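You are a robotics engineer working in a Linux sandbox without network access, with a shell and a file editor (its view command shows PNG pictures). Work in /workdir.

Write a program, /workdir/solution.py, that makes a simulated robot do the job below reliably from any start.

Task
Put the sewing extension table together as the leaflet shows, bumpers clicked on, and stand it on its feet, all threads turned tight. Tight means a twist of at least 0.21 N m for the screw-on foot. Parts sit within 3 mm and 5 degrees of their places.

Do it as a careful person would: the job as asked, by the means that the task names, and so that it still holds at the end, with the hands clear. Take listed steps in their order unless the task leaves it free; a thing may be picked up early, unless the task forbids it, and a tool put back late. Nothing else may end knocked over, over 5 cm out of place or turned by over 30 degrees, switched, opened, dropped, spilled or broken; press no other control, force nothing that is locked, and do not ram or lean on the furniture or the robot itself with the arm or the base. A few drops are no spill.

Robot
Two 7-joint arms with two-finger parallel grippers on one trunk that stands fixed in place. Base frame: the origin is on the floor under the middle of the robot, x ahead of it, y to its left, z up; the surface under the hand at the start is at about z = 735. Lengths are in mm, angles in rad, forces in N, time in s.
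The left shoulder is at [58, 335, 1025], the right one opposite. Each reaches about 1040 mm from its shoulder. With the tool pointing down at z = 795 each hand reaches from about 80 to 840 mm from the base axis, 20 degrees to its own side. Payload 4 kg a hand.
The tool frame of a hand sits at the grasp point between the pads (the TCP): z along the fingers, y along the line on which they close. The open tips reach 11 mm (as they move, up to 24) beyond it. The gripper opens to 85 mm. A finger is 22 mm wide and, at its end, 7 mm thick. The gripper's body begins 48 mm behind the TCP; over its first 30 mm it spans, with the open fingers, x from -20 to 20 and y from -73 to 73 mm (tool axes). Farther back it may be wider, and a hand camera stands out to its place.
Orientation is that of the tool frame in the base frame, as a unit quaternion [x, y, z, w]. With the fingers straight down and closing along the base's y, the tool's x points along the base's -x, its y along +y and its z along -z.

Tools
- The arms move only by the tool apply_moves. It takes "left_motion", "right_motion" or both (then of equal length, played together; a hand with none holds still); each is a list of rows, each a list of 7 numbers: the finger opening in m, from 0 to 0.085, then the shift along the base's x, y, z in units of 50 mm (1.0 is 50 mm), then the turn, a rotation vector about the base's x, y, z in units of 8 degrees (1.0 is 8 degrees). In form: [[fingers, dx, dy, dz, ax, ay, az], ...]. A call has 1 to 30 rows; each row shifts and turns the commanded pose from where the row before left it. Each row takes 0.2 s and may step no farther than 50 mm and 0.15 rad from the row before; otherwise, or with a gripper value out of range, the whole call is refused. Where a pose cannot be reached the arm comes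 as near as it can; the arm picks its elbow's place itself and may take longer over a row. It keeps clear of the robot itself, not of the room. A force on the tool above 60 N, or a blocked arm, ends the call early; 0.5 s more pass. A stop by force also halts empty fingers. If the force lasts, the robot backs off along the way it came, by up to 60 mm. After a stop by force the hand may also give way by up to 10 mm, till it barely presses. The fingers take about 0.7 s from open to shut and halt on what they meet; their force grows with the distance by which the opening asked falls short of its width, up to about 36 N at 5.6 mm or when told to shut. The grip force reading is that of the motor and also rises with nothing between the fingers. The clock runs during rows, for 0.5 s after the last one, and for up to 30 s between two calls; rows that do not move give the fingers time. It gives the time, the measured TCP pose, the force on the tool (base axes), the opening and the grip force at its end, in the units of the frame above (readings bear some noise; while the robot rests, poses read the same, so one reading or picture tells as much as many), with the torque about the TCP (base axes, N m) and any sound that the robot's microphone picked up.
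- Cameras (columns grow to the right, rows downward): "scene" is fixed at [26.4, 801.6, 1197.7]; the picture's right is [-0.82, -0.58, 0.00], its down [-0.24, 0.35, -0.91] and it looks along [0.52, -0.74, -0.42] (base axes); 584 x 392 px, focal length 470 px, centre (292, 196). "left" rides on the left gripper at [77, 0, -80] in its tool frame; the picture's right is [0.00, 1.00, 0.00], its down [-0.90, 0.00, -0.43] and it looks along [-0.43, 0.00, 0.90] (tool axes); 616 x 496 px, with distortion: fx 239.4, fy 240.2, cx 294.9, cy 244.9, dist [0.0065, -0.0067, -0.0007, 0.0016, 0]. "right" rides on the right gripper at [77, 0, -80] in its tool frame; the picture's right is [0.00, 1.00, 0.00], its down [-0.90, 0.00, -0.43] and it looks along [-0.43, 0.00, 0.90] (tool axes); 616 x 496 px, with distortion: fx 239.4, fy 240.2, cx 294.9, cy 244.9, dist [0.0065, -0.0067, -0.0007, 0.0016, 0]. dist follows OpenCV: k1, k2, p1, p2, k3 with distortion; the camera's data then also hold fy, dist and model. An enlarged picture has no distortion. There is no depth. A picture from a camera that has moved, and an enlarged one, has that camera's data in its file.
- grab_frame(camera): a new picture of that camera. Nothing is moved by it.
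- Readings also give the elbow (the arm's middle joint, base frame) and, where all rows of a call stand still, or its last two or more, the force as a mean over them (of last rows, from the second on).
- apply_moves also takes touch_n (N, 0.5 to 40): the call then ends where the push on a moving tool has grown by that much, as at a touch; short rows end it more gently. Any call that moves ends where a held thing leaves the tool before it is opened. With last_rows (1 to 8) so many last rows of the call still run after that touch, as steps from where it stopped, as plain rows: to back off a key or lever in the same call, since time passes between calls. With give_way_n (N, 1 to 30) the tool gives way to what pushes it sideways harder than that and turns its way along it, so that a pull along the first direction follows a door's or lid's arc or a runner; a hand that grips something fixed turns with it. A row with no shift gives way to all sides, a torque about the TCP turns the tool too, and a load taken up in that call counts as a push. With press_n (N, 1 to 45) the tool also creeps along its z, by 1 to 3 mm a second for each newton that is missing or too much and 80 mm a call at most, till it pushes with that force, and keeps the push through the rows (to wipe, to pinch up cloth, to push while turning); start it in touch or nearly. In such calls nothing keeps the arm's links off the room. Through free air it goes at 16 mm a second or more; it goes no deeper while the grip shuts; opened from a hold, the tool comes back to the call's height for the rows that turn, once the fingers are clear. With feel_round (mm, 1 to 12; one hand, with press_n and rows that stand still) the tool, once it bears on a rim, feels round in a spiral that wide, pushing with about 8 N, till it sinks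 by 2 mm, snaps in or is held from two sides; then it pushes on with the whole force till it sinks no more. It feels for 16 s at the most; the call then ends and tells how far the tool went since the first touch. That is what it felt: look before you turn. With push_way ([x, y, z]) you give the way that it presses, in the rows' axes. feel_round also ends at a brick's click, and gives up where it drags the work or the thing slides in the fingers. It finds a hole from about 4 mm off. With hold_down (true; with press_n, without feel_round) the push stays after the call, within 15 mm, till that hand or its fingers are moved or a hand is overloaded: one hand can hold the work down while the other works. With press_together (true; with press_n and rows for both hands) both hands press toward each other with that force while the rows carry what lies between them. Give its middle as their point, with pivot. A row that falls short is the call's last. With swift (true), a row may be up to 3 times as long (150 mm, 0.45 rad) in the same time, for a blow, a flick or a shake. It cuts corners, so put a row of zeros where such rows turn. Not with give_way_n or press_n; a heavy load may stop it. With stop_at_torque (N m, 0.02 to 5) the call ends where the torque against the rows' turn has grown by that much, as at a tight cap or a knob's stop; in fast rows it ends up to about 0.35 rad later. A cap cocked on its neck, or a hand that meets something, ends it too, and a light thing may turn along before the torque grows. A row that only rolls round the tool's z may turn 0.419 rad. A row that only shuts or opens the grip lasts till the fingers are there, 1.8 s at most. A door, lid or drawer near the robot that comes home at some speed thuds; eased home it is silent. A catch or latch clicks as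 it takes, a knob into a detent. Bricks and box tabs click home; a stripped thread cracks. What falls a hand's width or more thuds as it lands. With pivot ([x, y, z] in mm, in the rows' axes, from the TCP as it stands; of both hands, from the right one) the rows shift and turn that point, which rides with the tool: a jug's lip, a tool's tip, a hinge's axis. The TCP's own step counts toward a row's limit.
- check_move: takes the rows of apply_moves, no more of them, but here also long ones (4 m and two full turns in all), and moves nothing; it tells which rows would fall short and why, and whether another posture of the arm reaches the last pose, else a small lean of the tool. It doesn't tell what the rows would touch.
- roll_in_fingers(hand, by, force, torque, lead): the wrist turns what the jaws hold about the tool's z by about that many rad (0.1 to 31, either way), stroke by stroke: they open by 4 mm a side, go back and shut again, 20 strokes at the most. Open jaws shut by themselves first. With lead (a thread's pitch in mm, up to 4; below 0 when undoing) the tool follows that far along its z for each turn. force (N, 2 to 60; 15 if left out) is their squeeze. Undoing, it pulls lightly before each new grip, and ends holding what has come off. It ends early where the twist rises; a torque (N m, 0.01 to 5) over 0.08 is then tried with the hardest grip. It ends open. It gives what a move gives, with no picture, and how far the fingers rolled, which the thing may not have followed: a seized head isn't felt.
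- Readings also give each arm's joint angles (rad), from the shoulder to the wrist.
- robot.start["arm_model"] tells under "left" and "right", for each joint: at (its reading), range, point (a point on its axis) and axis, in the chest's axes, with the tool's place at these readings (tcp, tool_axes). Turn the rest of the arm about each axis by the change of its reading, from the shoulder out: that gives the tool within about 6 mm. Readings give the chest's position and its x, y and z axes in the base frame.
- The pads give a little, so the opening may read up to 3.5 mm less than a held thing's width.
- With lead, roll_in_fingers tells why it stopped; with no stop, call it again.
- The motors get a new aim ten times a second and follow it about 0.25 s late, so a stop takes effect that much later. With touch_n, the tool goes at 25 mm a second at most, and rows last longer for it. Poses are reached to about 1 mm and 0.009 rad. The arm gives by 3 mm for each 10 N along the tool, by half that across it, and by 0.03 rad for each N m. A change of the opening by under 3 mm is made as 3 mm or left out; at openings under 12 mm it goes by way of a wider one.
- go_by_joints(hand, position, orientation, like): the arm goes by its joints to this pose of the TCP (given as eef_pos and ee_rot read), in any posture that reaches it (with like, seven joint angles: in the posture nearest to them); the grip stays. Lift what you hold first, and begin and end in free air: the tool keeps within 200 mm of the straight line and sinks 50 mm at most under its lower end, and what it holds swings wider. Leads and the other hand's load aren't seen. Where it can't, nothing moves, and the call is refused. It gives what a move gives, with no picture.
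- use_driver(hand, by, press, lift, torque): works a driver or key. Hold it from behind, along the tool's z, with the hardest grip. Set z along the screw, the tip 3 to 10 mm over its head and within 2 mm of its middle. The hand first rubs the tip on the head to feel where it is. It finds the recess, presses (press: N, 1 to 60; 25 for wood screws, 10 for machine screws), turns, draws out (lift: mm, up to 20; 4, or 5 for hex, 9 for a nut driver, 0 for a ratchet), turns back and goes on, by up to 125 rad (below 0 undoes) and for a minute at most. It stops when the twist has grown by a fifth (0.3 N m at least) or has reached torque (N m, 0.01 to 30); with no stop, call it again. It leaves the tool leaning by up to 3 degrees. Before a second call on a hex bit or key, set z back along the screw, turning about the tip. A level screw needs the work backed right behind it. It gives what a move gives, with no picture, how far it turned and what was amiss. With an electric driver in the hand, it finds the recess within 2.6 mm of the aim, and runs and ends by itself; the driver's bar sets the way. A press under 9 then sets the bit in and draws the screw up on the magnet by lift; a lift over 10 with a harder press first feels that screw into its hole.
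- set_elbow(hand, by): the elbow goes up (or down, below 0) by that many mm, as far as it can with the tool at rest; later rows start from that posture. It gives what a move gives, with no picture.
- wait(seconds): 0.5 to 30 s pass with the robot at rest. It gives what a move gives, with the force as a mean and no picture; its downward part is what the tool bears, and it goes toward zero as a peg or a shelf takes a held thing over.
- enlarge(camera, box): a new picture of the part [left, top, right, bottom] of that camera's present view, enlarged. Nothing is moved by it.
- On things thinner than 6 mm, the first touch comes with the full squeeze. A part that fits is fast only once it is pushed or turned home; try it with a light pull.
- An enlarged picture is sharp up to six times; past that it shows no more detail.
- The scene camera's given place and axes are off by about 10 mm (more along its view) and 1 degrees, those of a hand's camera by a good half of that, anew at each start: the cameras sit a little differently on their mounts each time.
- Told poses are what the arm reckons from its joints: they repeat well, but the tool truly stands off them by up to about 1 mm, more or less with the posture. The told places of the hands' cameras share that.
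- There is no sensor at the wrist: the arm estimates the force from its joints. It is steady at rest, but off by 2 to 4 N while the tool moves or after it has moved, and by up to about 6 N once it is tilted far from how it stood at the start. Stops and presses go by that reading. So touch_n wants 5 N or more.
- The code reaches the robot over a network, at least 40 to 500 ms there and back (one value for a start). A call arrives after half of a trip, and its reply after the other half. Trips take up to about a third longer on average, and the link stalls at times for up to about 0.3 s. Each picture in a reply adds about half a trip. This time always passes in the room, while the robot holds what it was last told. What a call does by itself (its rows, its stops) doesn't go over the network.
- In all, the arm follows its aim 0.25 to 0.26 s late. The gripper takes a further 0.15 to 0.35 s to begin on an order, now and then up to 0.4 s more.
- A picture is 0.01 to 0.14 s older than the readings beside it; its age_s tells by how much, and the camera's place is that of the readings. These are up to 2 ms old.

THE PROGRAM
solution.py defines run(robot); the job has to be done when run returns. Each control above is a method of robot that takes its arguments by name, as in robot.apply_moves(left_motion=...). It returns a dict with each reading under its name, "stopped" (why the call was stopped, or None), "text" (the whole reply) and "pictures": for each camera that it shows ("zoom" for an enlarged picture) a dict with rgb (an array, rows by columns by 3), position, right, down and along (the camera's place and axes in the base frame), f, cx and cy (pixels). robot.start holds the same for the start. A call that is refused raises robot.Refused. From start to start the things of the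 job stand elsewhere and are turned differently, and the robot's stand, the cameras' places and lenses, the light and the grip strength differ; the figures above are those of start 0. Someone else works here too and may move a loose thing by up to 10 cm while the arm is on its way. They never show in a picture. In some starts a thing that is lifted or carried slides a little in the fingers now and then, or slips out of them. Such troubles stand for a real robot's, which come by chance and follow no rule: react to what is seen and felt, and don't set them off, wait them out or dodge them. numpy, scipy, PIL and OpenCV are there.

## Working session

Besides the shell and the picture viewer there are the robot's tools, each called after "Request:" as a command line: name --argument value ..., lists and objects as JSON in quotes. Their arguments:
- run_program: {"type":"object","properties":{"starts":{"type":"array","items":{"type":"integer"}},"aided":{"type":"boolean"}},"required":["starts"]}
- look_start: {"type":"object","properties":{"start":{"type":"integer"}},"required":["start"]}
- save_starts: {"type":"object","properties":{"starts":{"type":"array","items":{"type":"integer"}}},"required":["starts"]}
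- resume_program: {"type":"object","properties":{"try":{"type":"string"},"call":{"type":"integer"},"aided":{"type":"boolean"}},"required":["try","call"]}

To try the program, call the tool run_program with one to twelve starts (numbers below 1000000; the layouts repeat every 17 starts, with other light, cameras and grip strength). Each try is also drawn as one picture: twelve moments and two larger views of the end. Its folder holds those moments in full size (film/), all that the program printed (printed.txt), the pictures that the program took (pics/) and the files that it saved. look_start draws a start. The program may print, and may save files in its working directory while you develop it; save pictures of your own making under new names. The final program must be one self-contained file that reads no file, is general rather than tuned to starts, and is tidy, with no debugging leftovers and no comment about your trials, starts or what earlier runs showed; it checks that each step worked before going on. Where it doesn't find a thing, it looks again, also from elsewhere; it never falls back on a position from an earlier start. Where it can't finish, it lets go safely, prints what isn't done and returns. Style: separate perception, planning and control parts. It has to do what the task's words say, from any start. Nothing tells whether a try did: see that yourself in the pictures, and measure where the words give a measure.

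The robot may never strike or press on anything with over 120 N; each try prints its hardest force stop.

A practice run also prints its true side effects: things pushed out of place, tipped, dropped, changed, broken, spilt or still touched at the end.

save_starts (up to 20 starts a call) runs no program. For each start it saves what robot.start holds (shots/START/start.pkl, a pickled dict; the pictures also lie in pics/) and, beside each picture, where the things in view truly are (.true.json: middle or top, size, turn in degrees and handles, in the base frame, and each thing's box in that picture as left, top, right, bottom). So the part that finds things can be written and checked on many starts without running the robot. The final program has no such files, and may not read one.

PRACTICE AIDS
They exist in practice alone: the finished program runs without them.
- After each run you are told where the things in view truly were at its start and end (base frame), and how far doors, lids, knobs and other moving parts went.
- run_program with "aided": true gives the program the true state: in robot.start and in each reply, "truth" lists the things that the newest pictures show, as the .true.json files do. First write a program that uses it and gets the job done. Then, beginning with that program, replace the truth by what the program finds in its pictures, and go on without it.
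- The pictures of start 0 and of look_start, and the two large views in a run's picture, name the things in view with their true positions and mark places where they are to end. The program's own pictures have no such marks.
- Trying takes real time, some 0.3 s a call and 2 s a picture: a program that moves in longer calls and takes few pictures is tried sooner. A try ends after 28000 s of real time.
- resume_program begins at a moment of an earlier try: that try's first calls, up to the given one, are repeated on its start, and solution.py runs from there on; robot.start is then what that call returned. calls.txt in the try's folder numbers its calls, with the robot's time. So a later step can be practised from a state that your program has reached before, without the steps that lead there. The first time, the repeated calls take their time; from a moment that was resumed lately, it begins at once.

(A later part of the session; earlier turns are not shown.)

View /workdir/view/v.png

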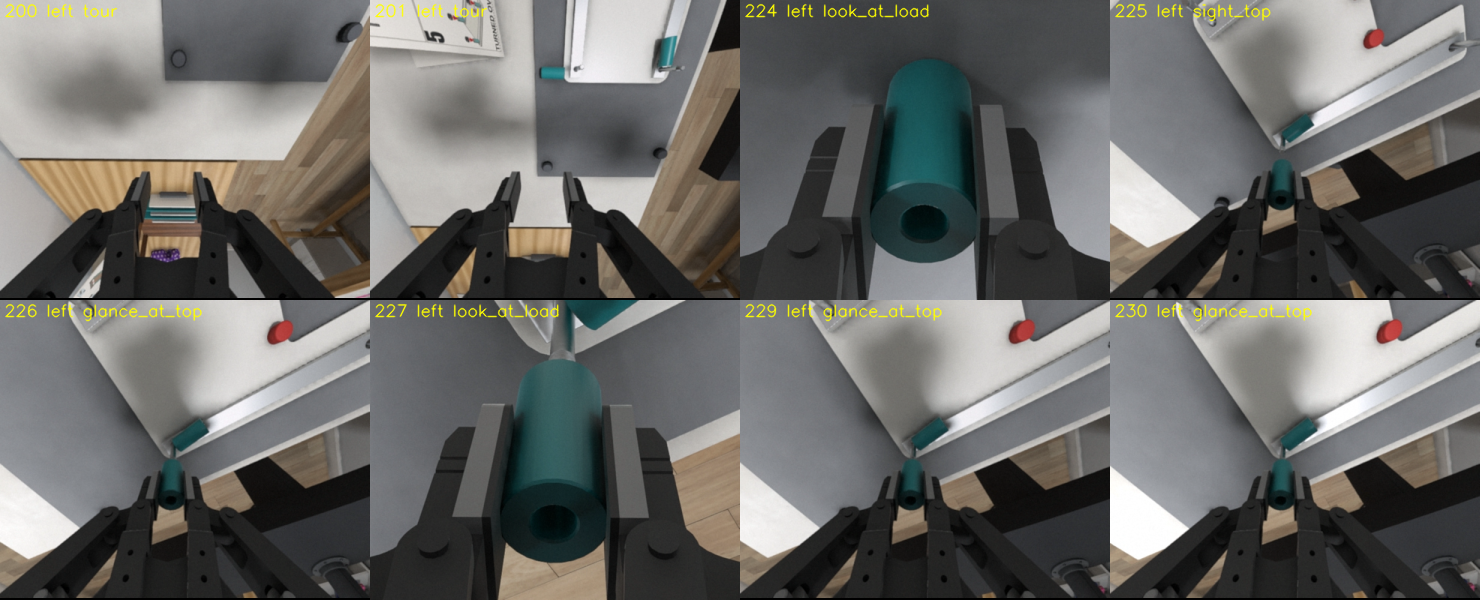

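```bash
cd /workdir; grep -E "DROP|PRINT|plan_next|examine|list_loose" runs/030_start302/log.txt | sed -n '/DROP brace/,$p' | sed -E 's/(leg|foot)\[[^]]*\] ?//g' | cut -c7-200 | head -16; echo 304; grep -E "DROP|PRINT|plan_next|examine|list_loose|sounds|heard" runs/030_start304/log.txt | sed -n '/DROP foot/,$p' | cut -c7-200 | head -22; echo 307;  grep -E "DROP|PRINT|plan_next|examine|list_loose|sounds|stopped|top <" runs/030_start307/log.txt | sed -n '/DROP brace/,/ c430 /p' | sed -E 's/(leg|foot)\[[^]]*\] ?//g' | cut -c7-170 | head -44
```

```text
 540.8 c239 v80 DROP brace near P[494.9  112.31 851.95] z[-0.  0.  1.] yaw -101.61 seat [514.55 120.07 753.41]
 545.7 c242 v80 PRINT Trying again: the brace slipped out of the fingers.
 599.6 c271 v91 list_loose_parts brace[452. 121. 748.] brace[368.  24. 747.] 
 599.6 c271 v91 plan_next left brace P[451.91 121.4  747.74] z[ 0.05 -0.01  1.  ] yaw -100.92 direct [ 0. 85.  4.] tool P[446.23  91.94 769.24] z[ 0.  0. -1.] yaw -100.92 slack 8.0
 627.6 c278 v94 examine P[452.01 121.32 748.3 ] z[-0.  0.  1.] yaw -100.91 moved [ 0.1  -0.07  0.56]
 662.3 c302 v103 plan_next left brace P[368.34  23.64 747.38] z[-0.01 -0.02  1.  ] yaw -88.46 direct [  0. -85.   4.] tool P[369.15  -6.35 768.88] z[ 0.  0. -1.] yaw -88.46 slack 8.0
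 670.7 c308 v106 examine P[367.91  23.52 747.84] z[-0. -0.  1.] yaw -88.43 moved [-0.43 -0.12  0.46]
 687.9 c315 v108 DROP brace near P[688.73  83.5  852.23] z[-0. -0.  1.] yaw -100.46 seat [681.92  92.02 753.34]
 693.0 c318 v108 PRINT Trying again: the brace slipped out of the fingers.
 749.7 c348 v119 list_loose_parts brace[744.  73. 737.] 
 749.7 c348 v119 plan_next left brace P[743.76  72.86 737.29] z[-0.05  0.    1.  ] yaw -98.32 shift [  0. -85.   4.] tool P[746.95 102.62 761.27] z[ 0.05 -0.   -1.  ] yaw -98.32 slack 8.0
 779.0 c356 v122 examine P[742.47  72.12 738.94] z[-0. -0.  1.] yaw -98.40 moved [-1.28 -0.74  1.66]
 779.0 c356 v122 plan_next None
 779.0 c356 v122 PRINT Trying again: no brace was found that a hand can take.
 834.7 c385 v133 list_loose_parts brace[744.  73. 737.] 
 834.7 c385 v133 plan_next left brace P[743.71  72.69 737.07] z[-0.05  0.    1.  ] yaw -98.38 shift [  0. -85.   4.] tool P[746.89 102.47 761.53] z[ 0.05 -0.   -1.  ] yaw -98.38 slack 8.0
304
1191.5 c621 v222 DROP foot hover P[603.28  85.74 825.31] z[-0.  0.  1.] yaw 135.44 seat [605.27  87.83 811.99]
1196.3 c624 v222   sounds [] 28.40
1196.3 c625 v223 PRINT Trying again: the foot slid in the fingers.
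1273.8 c661 v235 list_loose_parts foot[366. 114. 749.] foot[ 459. -402.  753.] foot[472. 265. 753.] foot[ 392. -181.  753.]
1273.8 c661 v235 plan_next left foot P[471.63 265.09 753.48] z[0. 0. 1.] yaw 0.00 direct [-125.   85.   63.] tool P[471.63 265.09 770.15] z[ 0.  0. -1.] yaw -135.00 slack 8.0
1288.0 c667 v238 examine P[471.42 264.44 752.75] z[-0. -0.  1.] yaw -0.00 moved [-0.2  -0.65 -0.73]
1336.4 c687 v245 plan_next right foot P[366.18 113.77 748.71] z[0. 0. 1.] yaw 0.00 shift [125.  85.  63.] tool P[360.18 113.77 764.78] z[ 0.  0. -1.] yaw 180.00 slack 8.0
1361.1 c697 v248 examine P[366.53 114.03 748.41] z[-0.47 -0.02  0.88] yaw -179.99 moved [ 0.34  0.26 -0.3 ]
1388.2 c707 v250 plan_next right foot P[ 391.97 -181.34  751.88] z[0. 0. 1.] yaw 0.00 direct [-125.  -85.   63.] tool P[ 391.97 -181.34  768.55] z[ 0.  0. -1.] yaw 165.00 slack 8.0
1395.4 c713 v253 examine P[ 391.81 -180.99  751.74] z[-0.01  0.    1.  ] yaw 0.00 moved [-0.16  0.35 -0.14]
1410.6 c720 v255 DROP foot near P[428.46  80.08 855.73] z[0. 0. 1.] yaw -151.76 seat [434.11  71.04 811.17]
1414.0 c722 v255   text heard: thud, thud
1415.6 c723 v255   sounds ['heard: thud, thud'] 0.00
1415.6 c723 v255 PRINT Trying again: the foot slipped out of the fingers.
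1472.1 c756 v267 list_loose_parts foot[ 565. -286.  753.] foot[ 459. -402.  753.]
1522.7 c777 v276 list_loose_parts foot[ 565. -286.  753.] foot[ 459. -402.  753.]
1522.7 c777 v276 plan_next right foot P[ 565.38 -286.43  753.  ] z[0. 0. 1.] yaw 0.00 direct [125. -85.  63.] tool P[ 565.38 -286.43  769.67] z[ 0.  0. -1.] yaw 120.00 slack 8.0
1532.5 c784 v279 examine P[ 564.39 -285.51  752.67] z[-0.  0.  1.] yaw 0.00 moved [-0.99  0.92 -0.34]
1568.5 c806 v287 plan_next right foot P[ 458.99 -402.05  753.95] z[0. 0. 1.] yaw 0.00 direct [-125.  -85.   63.] tool P[ 458.99 -402.05  770.62] z[ 0.  0. -1.] yaw -120.00 slack 8.0
1578.6 c813 v290 examine P[ 458.48 -402.65  753.28] z[-0.  0.  1.] yaw 0.00 moved [-0.52 -0.61 -0.67]
1625.0 c833 v297 plan_next None
1625.0 c833 v297 PRINT Trying again: no foot was found that a hand can take.
307
 422.2 c197 v69 DROP brace hover P[620.52  55.73 820.25] z[0. 0. 1.] yaw 90.89 seat [619.29  55.34 753.28]
 426.7 c200 v69   sounds ['heard: snap'] 0.00
 426.7 c200 v69 PRINT Trying again: the brace slipped out of the fingers.
 491.3 c234 v81 top <[534.42  55.79 749.49] tilt [0. 0.] m0.92 c19.7 n1683 d0.15> [ 0.12 -0.2   0.2 ] -0.07
 491.3 c234 v81 list_loose_parts brace[ 531. -150.  747.] brace[622.  59. 787.] 
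 491.3 c234 v81 plan_next left brace P[621.98  58.63 786.56] z[0.16 0.22 0.96] yaw 90.96 shift [ 0. 85.  4.] tool P[625.31  63.33 807.17] z[-0.16 -0.22 -0.96] yaw -
 520.4 c242 v84 examine P[622.28  58.03 786.26] z[0.06 0.22 0.97] yaw 90.98 moved [ 0.31 -0.6  -0.3 ]
 531.6 c248 v86   stopped apply_moves stopped in row 4 (left hand): the held thing left the tool; the commanded pose is now the measured one
 536.5 c249 v86 PRINT Trying again: the brace slipped out of the fingers.
 588.5 c278 v97 top <[538.82  54.83 749.95] tilt [0. 0.] m0.12 c0.2 n191 d0.38> [ 4.4  -0.97 -0.42] -1.84
 588.5 c278 v97 top <[552.38  47.54 749.91] tilt [-0.  0.] m0.91 c18.2 n1514 d0.16> [17.97 -8.26 -0.46] 4.79
 588.5 c278 v97 list_loose_parts brace[ 531. -150.  747.] brace[642.  57. 782.] 
 588.5 c278 v97 plan_next left brace P[642.47  56.98 781.92] z[-0.32  0.17  0.93] yaw 96.38 shift [ 0. 85.  4.] tool P[635.54  60.68 801.83] z[ 0.32 -0.17 -0.93] ya
 620.5 c286 v100 examine P[641.21  57.22 786.1 ] z[0.08 0.23 0.97] yaw 96.25 moved [-1.26  0.24  4.18]
 632.5 c292 v102   stopped apply_moves stopped in row 4 (left hand): the held thing left the tool; the commanded pose is now the measured one
 637.2 c293 v102 PRINT Trying again: the brace slipped out of the fingers.
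 692.3 c325 v114 top <[559.77  43.36 749.31] tilt [ 0. -0.] m0.89 c16.9 n1731 d0.15> [ 7.39 -4.18 -0.82] 0.97
 692.3 c325 v114 list_loose_parts brace[ 531. -150.  747.] brace[648.  55. 787.] 
 692.3 c325 v114 plan_next left brace P[647.71  54.61 787.08] z[-0.01  0.22  0.98] yaw 97.31 shift [ 0. 85.  4.] tool P[647.57  59.34 807.95] z[ 0.01 -0.22 -0.98] y
 722.8 c333 v117 examine P[648.18  54.11 786.88] z[-0.07  0.22  0.97] yaw 97.43 moved [ 0.47 -0.5  -0.2 ]
 745.0 c341 v119   stopped apply_moves stopped in row 11 (left hand): the force on the tool changed by as much as was asked; the commanded pose now l
 747.8 c343 v119 plan_next left brace P[560.95 278.54 749.42] z[0. 0. 1.] yaw 149.33 direct [ 0. 85.  4.] tool P[586.76 263.24 770.92] z[ 0.  0. -1.] yaw -30.67 sla
 753.2 c349 v122 examine P[561.07 278.03 753.5 ] z[-0.02  0.03  1.  ] yaw 149.13 moved [ 0.12 -0.52  4.08]
 767.7 c357 v125 top <[555.77  45.19 750.  ] tilt [-0.  0.] m0.04 c0.0 n9 d1.15> [-4.01  1.83  0.08] -0.10
 771.1 c360 v126 top <[560.95  44.3  749.93] tilt [0. 0.] m0.05 c0.0 n12 d4.29> [1.17 0.93 0.  ] 0.55
 771.1 c360 v126 top <[566.1   36.61 750.28] tilt [-0.  0.] m0.48 c5.1 n131 d0.68> [ 6.33 -6.76  0.36] 11.24
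 771.1 c360 v126 top <[548.75  95.35 750.29] tilt [-0.  0.] m1.00 c16.9 n260 d0.47> [ 0.23 -0.16  0.37] 0.02
 771.1 c360 v126 PRINT Trying again: the top has moved.
 785.7 c364 v127 top <[548.39  95.75 750.26] tilt [ 0. -0.] m1.00 c17.5 n177 d0.43> [-0.36  0.4  -0.04] -0.02
 788.3 c366 v128 top <[548.35  95.56 750.15] tilt [-0. -0.] m1.00 c19.0 n167 d0.20> [-0.04 -0.18 -0.11] 0.05
 789.6 c368 v129 top <[548.19  95.68 750.05] tilt [-0. -0.] m1.00 c18.3 n171 d0.20> [-0.15  0.12 -0.1 ] 0.02
 790.8 c370 v130 top <[548.25  95.46 749.76] tilt [-0. -0.] m1.00 c19.9 n157 d0.20> [ 0.06 -0.22 -0.29] -0.04
 792.1 c372 v131 top <[548.13  95.76 749.86] tilt [-0. -0.] m1.00 c19.5 n173 d0.20> [-0.12  0.3   0.11] -0.00
 807.0 c383 v133 top <[547.93  96.49 749.88] tilt [-0. -0.] m1.00 c19.6 n230 d0.20> [-0.2   0.73  0.02] 0.17
 867.4 c413 v145 top <[548.07  96.5  749.61] tilt [0. 0.] m1.00 c22.8 n1805 d0.13> [ 0.14  0.01 -0.26] -0.00
 867.4 c413 v145 list_loose_parts brace[ 531. -150.  747.] 
 867.4 c413 v145 plan_next right brace P[ 530.78 -149.85  747.4 ] z[-0.   -0.03  1.  ] yaw 0.41 direct [  0. -85.   4.] tool P[ 500.78 -150.07  768.9 ] z[ 0.  0. -1
 888.5 c420 v148 examine P[ 530.95 -149.66  746.92] z[-0.  0.  1.] yaw 0.41 moved [ 0.17  0.2  -0.48]
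 903.2 c427 v150 DROP brace transit P[488.49   5.88 851.32] z[ 0. -0.  1.] yaw 127.54 seat [466.63  72.16 752.42]
 907.7 c430 v150   sounds [] 0.00
```

```bash
cd /workdir && ls dev dev/src && wc -l dev/src/*.py
```

```text
dev:
__pycache__
base.py
build.py
ck.py
collect.py
data.py
do_fallbacks.py
do_go.py
do_look.py
do_lower.py
do_refind.py
drops.json
drops.py
ed.py
fake.py
final.py
final_027.py
geom0.py
geom1.py
geom2.py
hand.py
hooks.py
kin0.py
lg.sh
lint.py
resume.json
room.py
runs.py
src
src_027
vis0.py
x1.py
x2.py
x3.py
x4.npy
x5.py
xlib.py

dev/src:
00_head.py
10_geometry.py
12_robot_model.py
14_parts.py
20_views.py
22_fitting.py
24_searching.py
26_locating.py
30_routes.py
32_grips.py
34_transfers.py
35_lookouts.py
36_strokes.py
38_hauls.py
40_arms.py
42_looking.py
44_handling.py
46_screwing.py
48_turning.py
50_job.py
    26 dev/src/00_head.py
   190 dev/src/10_geometry.py
   115 dev/src/12_robot_model.py
   155 dev/src/14_parts.py
   113 dev/src/20_views.py
   226 dev/src/22_fitting.py
   179 dev/src/24_searching.py
   134 dev/src/26_locating.py
    90 dev/src/30_routes.py
   128 dev/src/32_grips.py
   241 dev/src/34_transfers.py
    56 dev/src/35_lookouts.py
    93 dev/src/36_strokes.py
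   169 dev/src/38_hauls.py
   151 dev/src/40_arms.py
   164 dev/src/42_looking.py
   231 dev/src/44_handling.py
   113 dev/src/46_screwing.py
    54 dev/src/48_turning.py
   127 dev/src/50_job.py
  2755 total
```

```bash
cd /workdir && cat dev/src/26_locating.py
```

```text
# ======================================================================================
# Perception: locating the top and the parts
# ======================================================================================

HOLE_MARK = 0.18
SEAT_TOLERANCE = 2.8


def locate_top(scene, guess, views, screens=(), leeway=5.0):
    """The top's pose, found from a guess that is about `leeway` off; None if the views do not show it there."""
    attitude, tilt = Pose(R=guess.R), 0.01 if is_on_its_feet(guess) else FIXED
    reaches = [reach for reach in (24, 16, 9, 6, 3, 2, 1, 1) if reach < 3 + 2 * leeway]
    fit = fit_shape(Assembly(scene, attitude), Pose(guess.p), views, reaches,
                    (leeway, leeway, 0.6, tilt, tilt, leeway / 200), screens)
    note("top", fit, (fit.pose.p - guess.p), turn_of(fit.pose.R)[2] / DEG)
    return fit.pose @ attitude if fit.match > 0.6 and fit.count > 25 and fit.doubt < 0.8 else None


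def search_top(scene, views, screens=()):
    """The top's pose, wherever it lies on its face or, once put together, stands; None if it is not found."""
    top = locate_top(scene, scene.top, views, screens, leeway=20)
    top = top or locate_top(scene, find_top(views, scene.board.p[2] + PLATE).pose, views, screens)
    if top is None and scene.is_assembled():
        standing = upside_down(find_top(views, scene.board.p[2] + TABLE_HEIGHT).pose.shifted(-PLATE * Z))
        return locate_top(scene, standing, views, screens)
    return top


def list_loose_parts(scene, views):
    """Notes in the scene the parts that are not accounted for, as far as the views show them."""
    plan = Plan(scene.board, WORK_AREA, 2.0)
    for kind in (BUMPER, LEG, BRACE, FOOT):
        wanted = scene.missing(kind)
        if wanted == 0:
            continue
        fits = find_braces(scene, plan, views) if kind is BRACE else find_round_parts(scene, plan, views, kind, wanted)
        core = np.arange(-115, 116, 5)[:, None] * X if kind is BRACE else np.zeros((1, 3))
        for fit in sorted(fits, key=merit, reverse=True):
            ruled_out = any(length(fit.pose.p - point) < 12 for point in scene.blanks)
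            if (scene.missing(kind) and merit(fit) > (GOOD_MERIT if ruled_out else SOME_MERIT)
                    and gap(scene.things(), fit.pose.put(core)) > 2):
                # From afar, squat parts look much alike however they lie: a closer look will tell.
                scene.loose.append(Part(kind, fit.pose if kind.reversible else Pose(fit.pose.p)))


def closed_end(kind, pose, views, screens):
    """The direction of a part's end without a hole, as far as an end shows; otherwise None."""
    sightings = []
    for end, view in itertools.product((-1, 1), views):
        face = pose.shifted(end * pose.z * kind.height / 2)
        rings = face.put(np.array([1.5, 0.36 * kind.width])[:, None, None] * circle(12))
        squareness = end * face.z @ unit(view.pose.p - face.p)
        covered = hidden(screens, view.pose.p, rings, 0.5)
        if squareness > 0.25 and view.sees(rings).all() and not covered.any():
            middle, rim = np.median(view.read("dark", rings), axis=1)
            sightings.append((squareness, end, abs(middle - rim)))
    if not sightings:
        return None
    _, end, mark = max(sightings)
    note("ends", np.array(sightings).ravel())
    return pose.z * (-end if mark > HOLE_MARK else end)


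def upside_down(pose):
    return pose.turned(np.pi * pose.x)


def examine_round_part(scene, part, views):
    shape, screens = SHAPES[part.kind], scene.things(but=part)

    def best_of(guesses, reaches):
        fits = [(fit_shape(shape, guess, views, reaches, freedom, screens), freedom) for guess, freedom in guesses]
        return max(fits, key=lambda entry: merit(entry[0]))

    fit, _ = best_of([(part.pose, PROPPED), *resting_poses(scene, part.kind, part.pose.p)],
                     (14, 9, 5, 3, 2))
    way = None if part.kind.reversible else closed_end(part.kind, fit.pose, views, screens + scene.surfaces())
    way = fit.pose.z * np.sign(fit.pose.z @ part.pose.z + 1e-9) if way is None else way
    guesses = [(guess if guess.z @ way > 0 else upside_down(guess), freedom)
               for guess, freedom in resting_poses(scene, part.kind, fit.pose.p)]
    fit, freedom = best_of(guesses, (6, 4, 3, 2))
    if merit(fit) < GOOD_MERIT:
        free = fit_shape(shape, fit.pose, views, (6, 4, 3, 2), PROPPED, screens)
        if merit(free) > 1.5 * merit(fit):
            fit, freedom = free, PROPPED
    return fit_shape(shape, fit.pose, views, (2, 1.5), freedom, screens)


def examine_brace(scene, part, views):
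    shape, screens = SHAPES[BRACE], scene.things(but=part)
    fit = fit_shape(shape, part.pose, views, (5, 4, 3, 2, 1.5), (FREE, FREE, 5, 0.3, 0.1, 0.1), screens)
    if abs(fit.pose.x[2]) > 1 * DEG or abs(fit.pose.y[2]) > 6 * DEG:
        return fit
    flat = Pose(fit.pose.p, axes(Z, fit.pose.x))
    return fit_shape(shape, flat, views, (2, 1.5, 1), (FREE, FREE, 2, FIXED, FIXED, 0.1), screens)


def examine(scene, part, views):
    """A loose part's pose as close views show it; None if it is not there."""
    fit = (examine_brace if part.kind is BRACE else examine_round_part)(scene, part, views)
    if merit(fit) < SOME_MERIT or fit.doubt > 2.5:
        return None
    return upside_down(fit.pose) if part.kind.reversible and fit.pose.z[2] < 0 else fit.pose


def locate_load(kind, pose, view, freedom):
    """Fits the held part in one view. The fit's pose is in the tool frame."""
    fit = fit_shape(SHAPES[kind], view.tool @ pose, [view], (4, 3, 2, 1, 1), freedom)
    fit.pose = view.tool.inverse() @ fit.pose
    return fit


def apparent_shift(kind, camera, before, after):
    """How far a held part has moved between two poses, across the line of sight of the hand's camera."""
    eye, start, end = camera.pose(Pose()).p, before.put(kind.skin), after.put(kind.skin)
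    ahead = start[:, 0] > -20
    return length(np.cross(end - start, unit(start - eye))[ahead]).max()


def offset_from_seat(scene, seat, views):
    """How far a part lies from its seat, in the top's frame; None if it does not show there."""
    pose = scene.top @ seat.pose
    screens = placed([solid for other in scene.seats if other.filled and other is not seat
                      for solid in placed(other.kind.solids, other.pose)], scene.top)
    fit = fit_shape(SHAPES[seat.kind], pose, views, (8, 5, 3, 2, 1), (0.4, 0.4, 10, 0.005, 0.005, 0.005), screens)
    note("seat", seat.kind.name, fit, pose.take(fit.pose.p))
    return pose.take(fit.pose.p) if merit(fit) > SOME_MERIT else None


def is_seated(scene, seat, views):
    """Whether a part shows on its seat. One that is still to be driven home may stand higher."""
    offset = offset_from_seat(scene, seat, views)
    highest = SEAT_TOLERANCE + (0 if seat.home else seat.kind.drive)
    return offset is not None and length(level(offset)) < SEAT_TOLERANCE and -4 < offset[2] < highest
```

```bash
cd /workdir && cat dev/src/14_parts.py dev/src/24_searching.py
```

```text
# ======================================================================================
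# Models: the kit and the workplace
# ======================================================================================

@dataclass(eq=False)
class Kind:
    """A kind of part. Its frame lies at its middle, with z away from the top when it is fitted."""

    name: str
    solids: list
    tint: str           # the picture channel in which it stands out
    places: list        # where its underside sits, in the top's frame
    mouth: float        # how high above the top's face it meets its stud or pin
    drive: float        # how much of its way from there it may have to be pressed or screwed
    reversible: bool    # whether it fits either way up

    def __post_init__(self):
        self.skin = np.vstack([solid.skin(4) for solid in self.solids])
        _, self.width, self.height = np.ptp(self.skin, axis=0)


PLATE = 5.5
STUD_HEIGHT, PIN_HEIGHT = 62.0, 10.5
STUDS = [(x, y) for x in (-125, 125) for y in (-85, 85)]
PINS = [(38, -28), (38, 28)]
BRACE_HOLES, BRACE_HOLE_RADIUS = (-125, 125), 5.0
TOP_SOLIDS = [Box.spanning((-150, 50), (-110, 110), (-PLATE, 0)),
              Box.spanning((50, 150), (45, 110), (-PLATE, 0)),
              Box.spanning((50, 150), (-110, -45), (-PLATE, 0))]
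TOP_POSTS = ([Cylinder.spanning(4, (0, STUD_HEIGHT), x, y) for x, y in STUDS]
             + [Cylinder.spanning(3.5, (0, PIN_HEIGHT), x, y) for x, y in PINS])

BUMPER = Kind("bumper", [Cylinder.spanning(9, (-8, 8))], "red",
              [(x, y, 0) for x, y in PINS], PIN_HEIGHT, 4.0, False)
BRACE = Kind("brace", [Box.spanning((-140, 140), (-11, 11), (-4, 4))], "light",
             [(0, -85, 0), (0, 85, 0)], STUD_HEIGHT, 0.0, True)
LEG = Kind("leg", [Cylinder.spanning(11, (-23, 23))], "teal",
           [(x, y, 8) for x, y in STUDS], STUD_HEIGHT, 0.0, True)
FOOT = Kind("foot", [Cylinder.spanning(14.3, (-9, 4)), Cylinder.spanning(12, (4, 9))], "dark",
            [(x, y, 54) for x, y in STUDS], STUD_HEIGHT, 6.0, False)
KINDS = (BUMPER, BRACE, LEG, FOOT)
TABLE_HEIGHT = PLATE + 54 + FOOT.height
TABLE_CORNERS = np.array(list(itertools.product((-150, 150), (-110, 110), (-PLATE, TABLE_HEIGHT - PLATE))))

# The board's frame lies on the middle of its face, with x away from the robot.
BENCH_HEIGHT = 735.0
BOARD_HALF, BOARD_THICKNESS = np.array([170.0, 400.0]), 9.0
BOARD = Box.spanning((-170, 170), (-400, 400), (-BOARD_THICKNESS, 0))
BENCH = Box.spanning((-260, 900), (-900, 900), (-100, -BOARD_THICKNESS))
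WORK_AREA = np.array([260.0, 560.0])
# The hands stay clear of what may stand past the bench's ends and behind it.
WALL = Box.spanning((-900, 900), (-1200, -610), (-100, 1000))
SURROUNDINGS = [WALL, Box.spanning((-260, 900), (600, 1200), (-100, 70)),
                Box.spanning((410, 900), (-900, 900), (-100, 1000))]
# The leaflet leans back. Its frame lies on the middle of its lower edge, with z up its face.
LEAFLET_WIDTH, LEAFLET_HEIGHT, LEAFLET_LEAN = 420.0, 297.0, 26.6 * DEG


def is_on_its_face(top):
    return top.z[2] > 0.9


def is_on_its_feet(top):
    return top.z[2] < -np.cos(4 * DEG)


@dataclass(eq=False)
class Part:
    kind: Kind
    pose: Pose

    def solids(self):
        return placed(self.kind.solids, self.pose)


@dataclass(eq=False)
class Seat:
    """The place of one part on the top."""

    kind: Kind
    pose: Pose
    filled: bool = False
    turned: float = 0.0     # how far a foot has been screwed on
    presses: int = 0        # how often a bumper has been pressed
    home: bool = False      # whether a bumper has clicked, or a foot is tight

    @property
    def approach(self):
        """How high above its seat the part meets its stud or pin."""
        return self.kind.mouth - self.pose.p[2] + self.kind.height / 2


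@dataclass
class Scene:
    """What is known of the workplace."""

    board: Pose = None
    top: Pose = None
    leaflet: Box = None
    loose: list = field(default_factory=list)
    held: list = field(default_factory=list)        # the kinds of the parts that are in a hand
    blanks: list = field(default_factory=list)      # where a closer look found no part
    surveys: int = 0
    seats: list = field(default_factory=lambda: [Seat(kind, Pose(place + Z * kind.height / 2))
                                                 for kind in KINDS for place in kind.places])

    def open_seats(self, kind):
        return [seat for seat in self.seats if seat.kind is kind and not seat.filled]

    def is_assembled(self):
        return all(seat.filled for seat in self.seats)

    def clear_height(self):
        """The height above which nothing of the kit stands in the way."""
        return self.top.put(TABLE_CORNERS)[:, 2].max() + 27

    def missing(self, kind):
        """How many parts of a kind are not accounted for."""
        return len(self.open_seats(kind)) - self.held.count(kind) - sum(part.kind is kind for part in self.loose)

    def relevel(self, rise):
        """Lifts everything, so that heights agree with what the working arm has just measured."""
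        self.board, self.top = self.board.shifted(rise * Z), self.top.shifted(rise * Z)
        for part in self.loose:
            part.pose = part.pose.shifted(rise * Z)

    def fitted(self):
        """The parts that are on the top, in the top's frame."""
        return [Part(seat.kind, seat.pose) for seat in self.seats if seat.filled]

    def upper_solids(self):
        """All that stands on the top's face, in the top's frame."""
        return TOP_POSTS + [solid for part in self.fitted() for solid in part.solids()]

    def ground(self):
        return placed([BOARD, BENCH], self.board)

    def surfaces(self):
        """What a loose part may rest on."""
        return self.ground() + placed(TOP_SOLIDS, self.top)

    def things(self, but=None):
        """Whatever stands on those surfaces, but for one loose part."""
        loose = [solid for part in self.loose if part is not but for solid in part.solids()]
        return placed(self.upper_solids(), self.top) + loose

    def keep_off(self):
        """What has no part in the job."""
        return placed(SURROUNDINGS, self.board) + [self.leaflet]

    def floor_at(self, point):
        """The height of the surface under a point."""
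        tops = [(solid.pose.p[2] + solid.half[2], solid) for solid in self.surfaces()]
        return max((height for height, solid in tops if solid.distance(level(point) + height * Z) < 0.5),
                   default=self.board.p[2] - BOARD_THICKNESS)
# ======================================================================================
# Perception: searching the bench
# ======================================================================================

SOME_MERIT, GOOD_MERIT = 0.5, 0.8


class Plan:
    """A level grid over the bench, on to which pictures are laid."""

    def __init__(self, centre, half, step):
        xs, ys = (np.arange(-h, h + step / 2, step) for h in half)
        self.points = centre.put(np.stack(np.meshgrid(xs, ys, [0.0], indexing="ij"), axis=-1)[:, :, 0])
        self.centre, self.step = centre, step

    def blend(self, views, tint, rise, respond):
        """The mean response of the views at a height above the grid, and how many see each point."""
        total, count = 0.0, 0.0
        for view in views:
            pixels = view.project(self.points + rise * Z)
            free = cv2.erode(view.sample("free", pixels), np.ones((5, 5)))[..., None]
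            total = total + free * np.atleast_3d(respond(view.sample(tint, pixels)))
            count = count + free
        return total / (count + 0.5), count[..., 0]


def search_outline(shape, views, height, yaws):
    """The level pose at a height where a shape's outline best matches the pictures."""
    plan, kernel_half = Plan(Pose((480, 50, height)), (440, 720), 4.0), int(length(shape.points).max() / 4) + 2

    def rise(image):
        slopes = np.stack(np.gradient(cv2.GaussianBlur(image, (0, 0), 1.2)), axis=-1)
        return slopes / (length(slopes)[..., None] + 0.02)

    slopes = plan.blend(views, shape.tint, 0, rise)[0].astype(np.float32)
    best = (-np.inf, None)
    for yaw in yaws:
        matrix = turn(yaw * Z)
        cells = tuple(np.round(shape.points @ matrix.T / plan.step).astype(int)[:, :2].T + kernel_half)
        score = 0
        for axis in range(2):
            kernel = np.zeros((2 * kernel_half + 1,) * 2, np.float32)
            kernel[cells] = -(shape.outward @ matrix.T)[:, axis]
            score = score + cv2.filter2D(slopes[..., axis], -1, kernel, borderType=cv2.BORDER_CONSTANT)
        if score.max() > best[0]:
            best = (score.max(), Pose(plan.points[np.unravel_index(score.argmax(), score.shape)], matrix))
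    return best[1]


def find_board(views):
    guess = search_outline(BOARD_SHAPE, views, BENCH_HEIGHT + BOARD_THICKNESS, np.arange(-30, 31, 1.5) * DEG)
    return fit_shape(BOARD_SHAPE, guess, views, (14, 10, 7, 5), ON_A_FLOOR)


def find_top(views, height):
    guess = search_outline(TOP_SHAPE, views, height, np.arange(0, 360, 3) * DEG)
    return fit_shape(TOP_SHAPE, guess, views, (14, 10, 7, 5), ON_A_FLOOR)


def leaflet_pose(board, setback, yaw):
    return board @ Pose((setback, 0, -BOARD_THICKNESS), turn(yaw * Z) @ turn(LEAFLET_LEAN * Y))


def leaflet_room(pose, left=-900, right=900):
    """The room that a leaflet takes up between two ends, with some to spare."""
    return Box.spanning((-6, 200), (left - 15, right + 15), (-100, LEAFLET_HEIGHT + 10)).moved(pose)


def find_leaflet(board, views):
    """The room taken up by the leaning plane on which the views agree about a print; None if there is none."""
    step = 7.0
    ys, span = np.arange(-480, 481, step), int(LEAFLET_WIDTH / step)
    grid = np.stack(np.meshgrid([0.0], ys, np.arange(50, LEAFLET_HEIGHT, step), indexing="ij"), axis=-1)[0]

    def agreement(setback, yaw):
        """For each place along the plane, how well the views agree over a leaflet's width."""
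        points, total, squares, count = leaflet_pose(board, setback, yaw).put(grid), 0.0, 0.0, 0.0
        for view in views:
            pixels = view.project(points)
            free, image = cv2.erode(view.sample("free", pixels), np.ones((3, 3))), view.sample("dark", pixels)
            detail = free * np.tanh(8 * (cv2.GaussianBlur(image, (0, 0), 0.7) - cv2.GaussianBlur(image, (0, 0), 2)))
            total, squares, count = total + detail, squares + detail ** 2, count + free
        columns = ((total ** 2 - squares - 0.04 * count * (count - 1)) / (count ** 2 + 1)).mean(axis=1)
        return ndimage.uniform_filter1d(columns, span, mode="constant")

    views = sorted(views, key=lambda view: -view.sees(leaflet_pose(board, 260, 0).put(grid[20:-20])).sum())[:10]
    best = 270.0, 0.0
    for setbacks, yaws in ((spread(-80, 80, 7), spread(-21, 21, 3)), (spread(-6, 6, 2), spread(-2, 2, 1))):
        guesses = itertools.product(best[0] + setbacks, best[1] + yaws * DEG)
        best = max(guesses, key=lambda guess: agreement(*guess).max())
    printed = agreement(*best)
    if printed.max() < 0.02:
        return None
    middles = ys[printed > 0.98 * printed.max()]
    return leaflet_room(leaflet_pose(board, *best), middles[0] - LEAFLET_WIDTH / 2, middles[-1] + LEAFLET_WIDTH / 2)


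def calibrate(camera, top, views):
    """Finds how a camera sits on its mount, and its colour cast, from views of the top."""
    fit = fit_shape(TOP_SHAPE, top, views, (12, 8, 5, 3, 2, 1, 1), (FREE, FREE, 3, 0.002, 0.002, 1), camera=camera)
    face, colours = fit.pose.put([(x, y, 0) for x in range(-100, 21, 20) for y in range(-60, 61, 20)]), []
    for view in views:
        columns, rows = view.project(face)[view.sees(face)].round().astype(int).T
        colours += [colour / colour.mean() for colour in view.rgb[rows, columns] if 60 < colour.max() < 245]
    if colours:
        camera.white = np.median(colours, axis=0).astype(np.float32)
    return fit


def find_spots(plan, views, tint, radius, longest, rises):
    """The points, strongest first, where the views agree on a spot of a tint and size."""
    width, span = (2 * int(size / plan.step) + 1 for size in (radius, longest))
    disc = cv2.getStructuringElement(cv2.MORPH_ELLIPSE, (width, width)).astype(np.float32)

    def stand_out(image):
        excess = np.minimum(*(cv2.morphologyEx(image, cv2.MORPH_TOPHAT, np.ones(line, np.uint8))
                              for line in ((span, 3), (3, span))))
        return cv2.filter2D(np.tanh(excess / (5 * LEAST_CONTRAST[tint])), -1, disc / disc.sum())

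    volume = np.array([plan.blend(views, tint, rise, stand_out)[0][..., 0] for rise in rises])
    strength, layer = volume.max(axis=0), volume.argmax(axis=0)
    strength = cv2.GaussianBlur(strength, (0, 0), 0.25 * radius / plan.step)
    peaks = (strength > 0.1) & (strength == ndimage.maximum_filter(strength, width + 2))
    points = plan.points[peaks] + np.array(rises)[layer[peaks], None] * Z
    return points[np.argsort(-strength[peaks])]


def resting_poses(scene, kind, point):
    """The ways in which a round part may rest near a point, each with its freedom."""
    ups = (Z,) if len(kind.solids) == 1 else (Z, -Z)
    floors = {round(scene.floor_at(point + shift), 1) for shift in 12 * circle(8)}
    for floor in floors:
        for up in ups:
            yield Pose(point, axes(up, X)).at_height(floor + kind.height / 2), (FREE, FREE, 0.5, 0.02, 0.02, FIXED)
        for way in circle(8)[:4 * len(ups)]:
            yield Pose(point, axes(way, Z)).at_height(floor + kind.width / 2), (0.5, FREE, FREE, 1, 0.006, FIXED)
    if len(floors) > 1:
        downhill = unit(-sum(way * scene.floor_at(point + 15 * way) for way in circle(16)))
        for up in ups:
            tipped = Pose(point, axes(up, downhill)).turned(30 * DEG * np.cross(Z, downhill))
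            yield tipped.at_height(np.mean(list(floors)) + 0.6 * kind.height), (FREE, FREE, 3, 0.1, 0.15, FIXED)


def merit(fit):
    return fit.match * fit.contrast ** 0.25 if fit.count > 15 else 0.0


def recognise(scene, kind, point, views, reaches):
    """The best fit of a round part near a point."""
    views = sorted((view for view in views if view.sees(point[None])[0]), key=lambda view: view.grain(point))[:5]
    return max((fit_shape(SHAPES[kind], guess, views, reaches, freedom)
                for guess, freedom in resting_poses(scene, kind, point)), key=merit)


def find_round_parts(scene, plan, views, kind, wanted):
    rises = np.array([-BOARD_THICKNESS, 0]) + min(kind.width, kind.height) / 2
    spots = find_spots(plan, views, kind.tint, kind.width / 2, max(kind.width, kind.height), rises)
    spots = spots[clearance(scene.things() + [scene.leaflet], spots) > 4]
    return [recognise(scene, kind, spot, views, (14, 9, 5, 3, 2)) for spot in spots[:2 * wanted + 4]]


def hole_sites(scene, plan, views):
    """Where a brace that lies flat or propped may have a hole: at dark spots, and all along the bare studs."""
    spots = find_spots(plan, views, "dark", BRACE_HOLE_RADIUS, 10, spread(-1, STUD_HEIGHT + 20, 4.7))
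    studs = [seat.pose.put((x, 0, z)) for seat in scene.open_seats(BRACE) for x in BRACE_HOLES
             for z in spread(BRACE.height / 2, STUD_HEIGHT + BRACE.height / 2, 9)]
    return np.vstack([spots[clearance([scene.leaflet], spots) > 0][:100], scene.top.put(studs)])


def find_braces(scene, plan, views):
    """Fits a brace to each pair of sites that lie as far apart as its holes. A propped one has to show well."""
    fits = []
    for a, b in itertools.combinations(hole_sites(scene, plan, views), 2):
        if abs(length(b - a) - np.ptp(BRACE_HOLES)) < 4:
            guess = Pose((a + b) / 2, axes(np.cross(b - a, np.cross(Z, b - a)), b - a)).shifted(-BRACE.height / 2 * Z)
            near = [view for view in views if view.sees(guess.p[None])[0]]
            if fit_shape(SHAPES[BRACE], guess, near, (3,), (3, 3, 2, 0.01, 0.02, 0.02)).match > 0.25:
                fits.append(fit_shape(SHAPES[BRACE], guess, views, (4, 3, 2, 2), (5, 5, 5, 0.3, 0.1, 0.1)))
    return [fit for fit in fits if merit(fit) > GOOD_MERIT or fit.pose.p[2] < scene.top.p[2] + BRACE.height]
```

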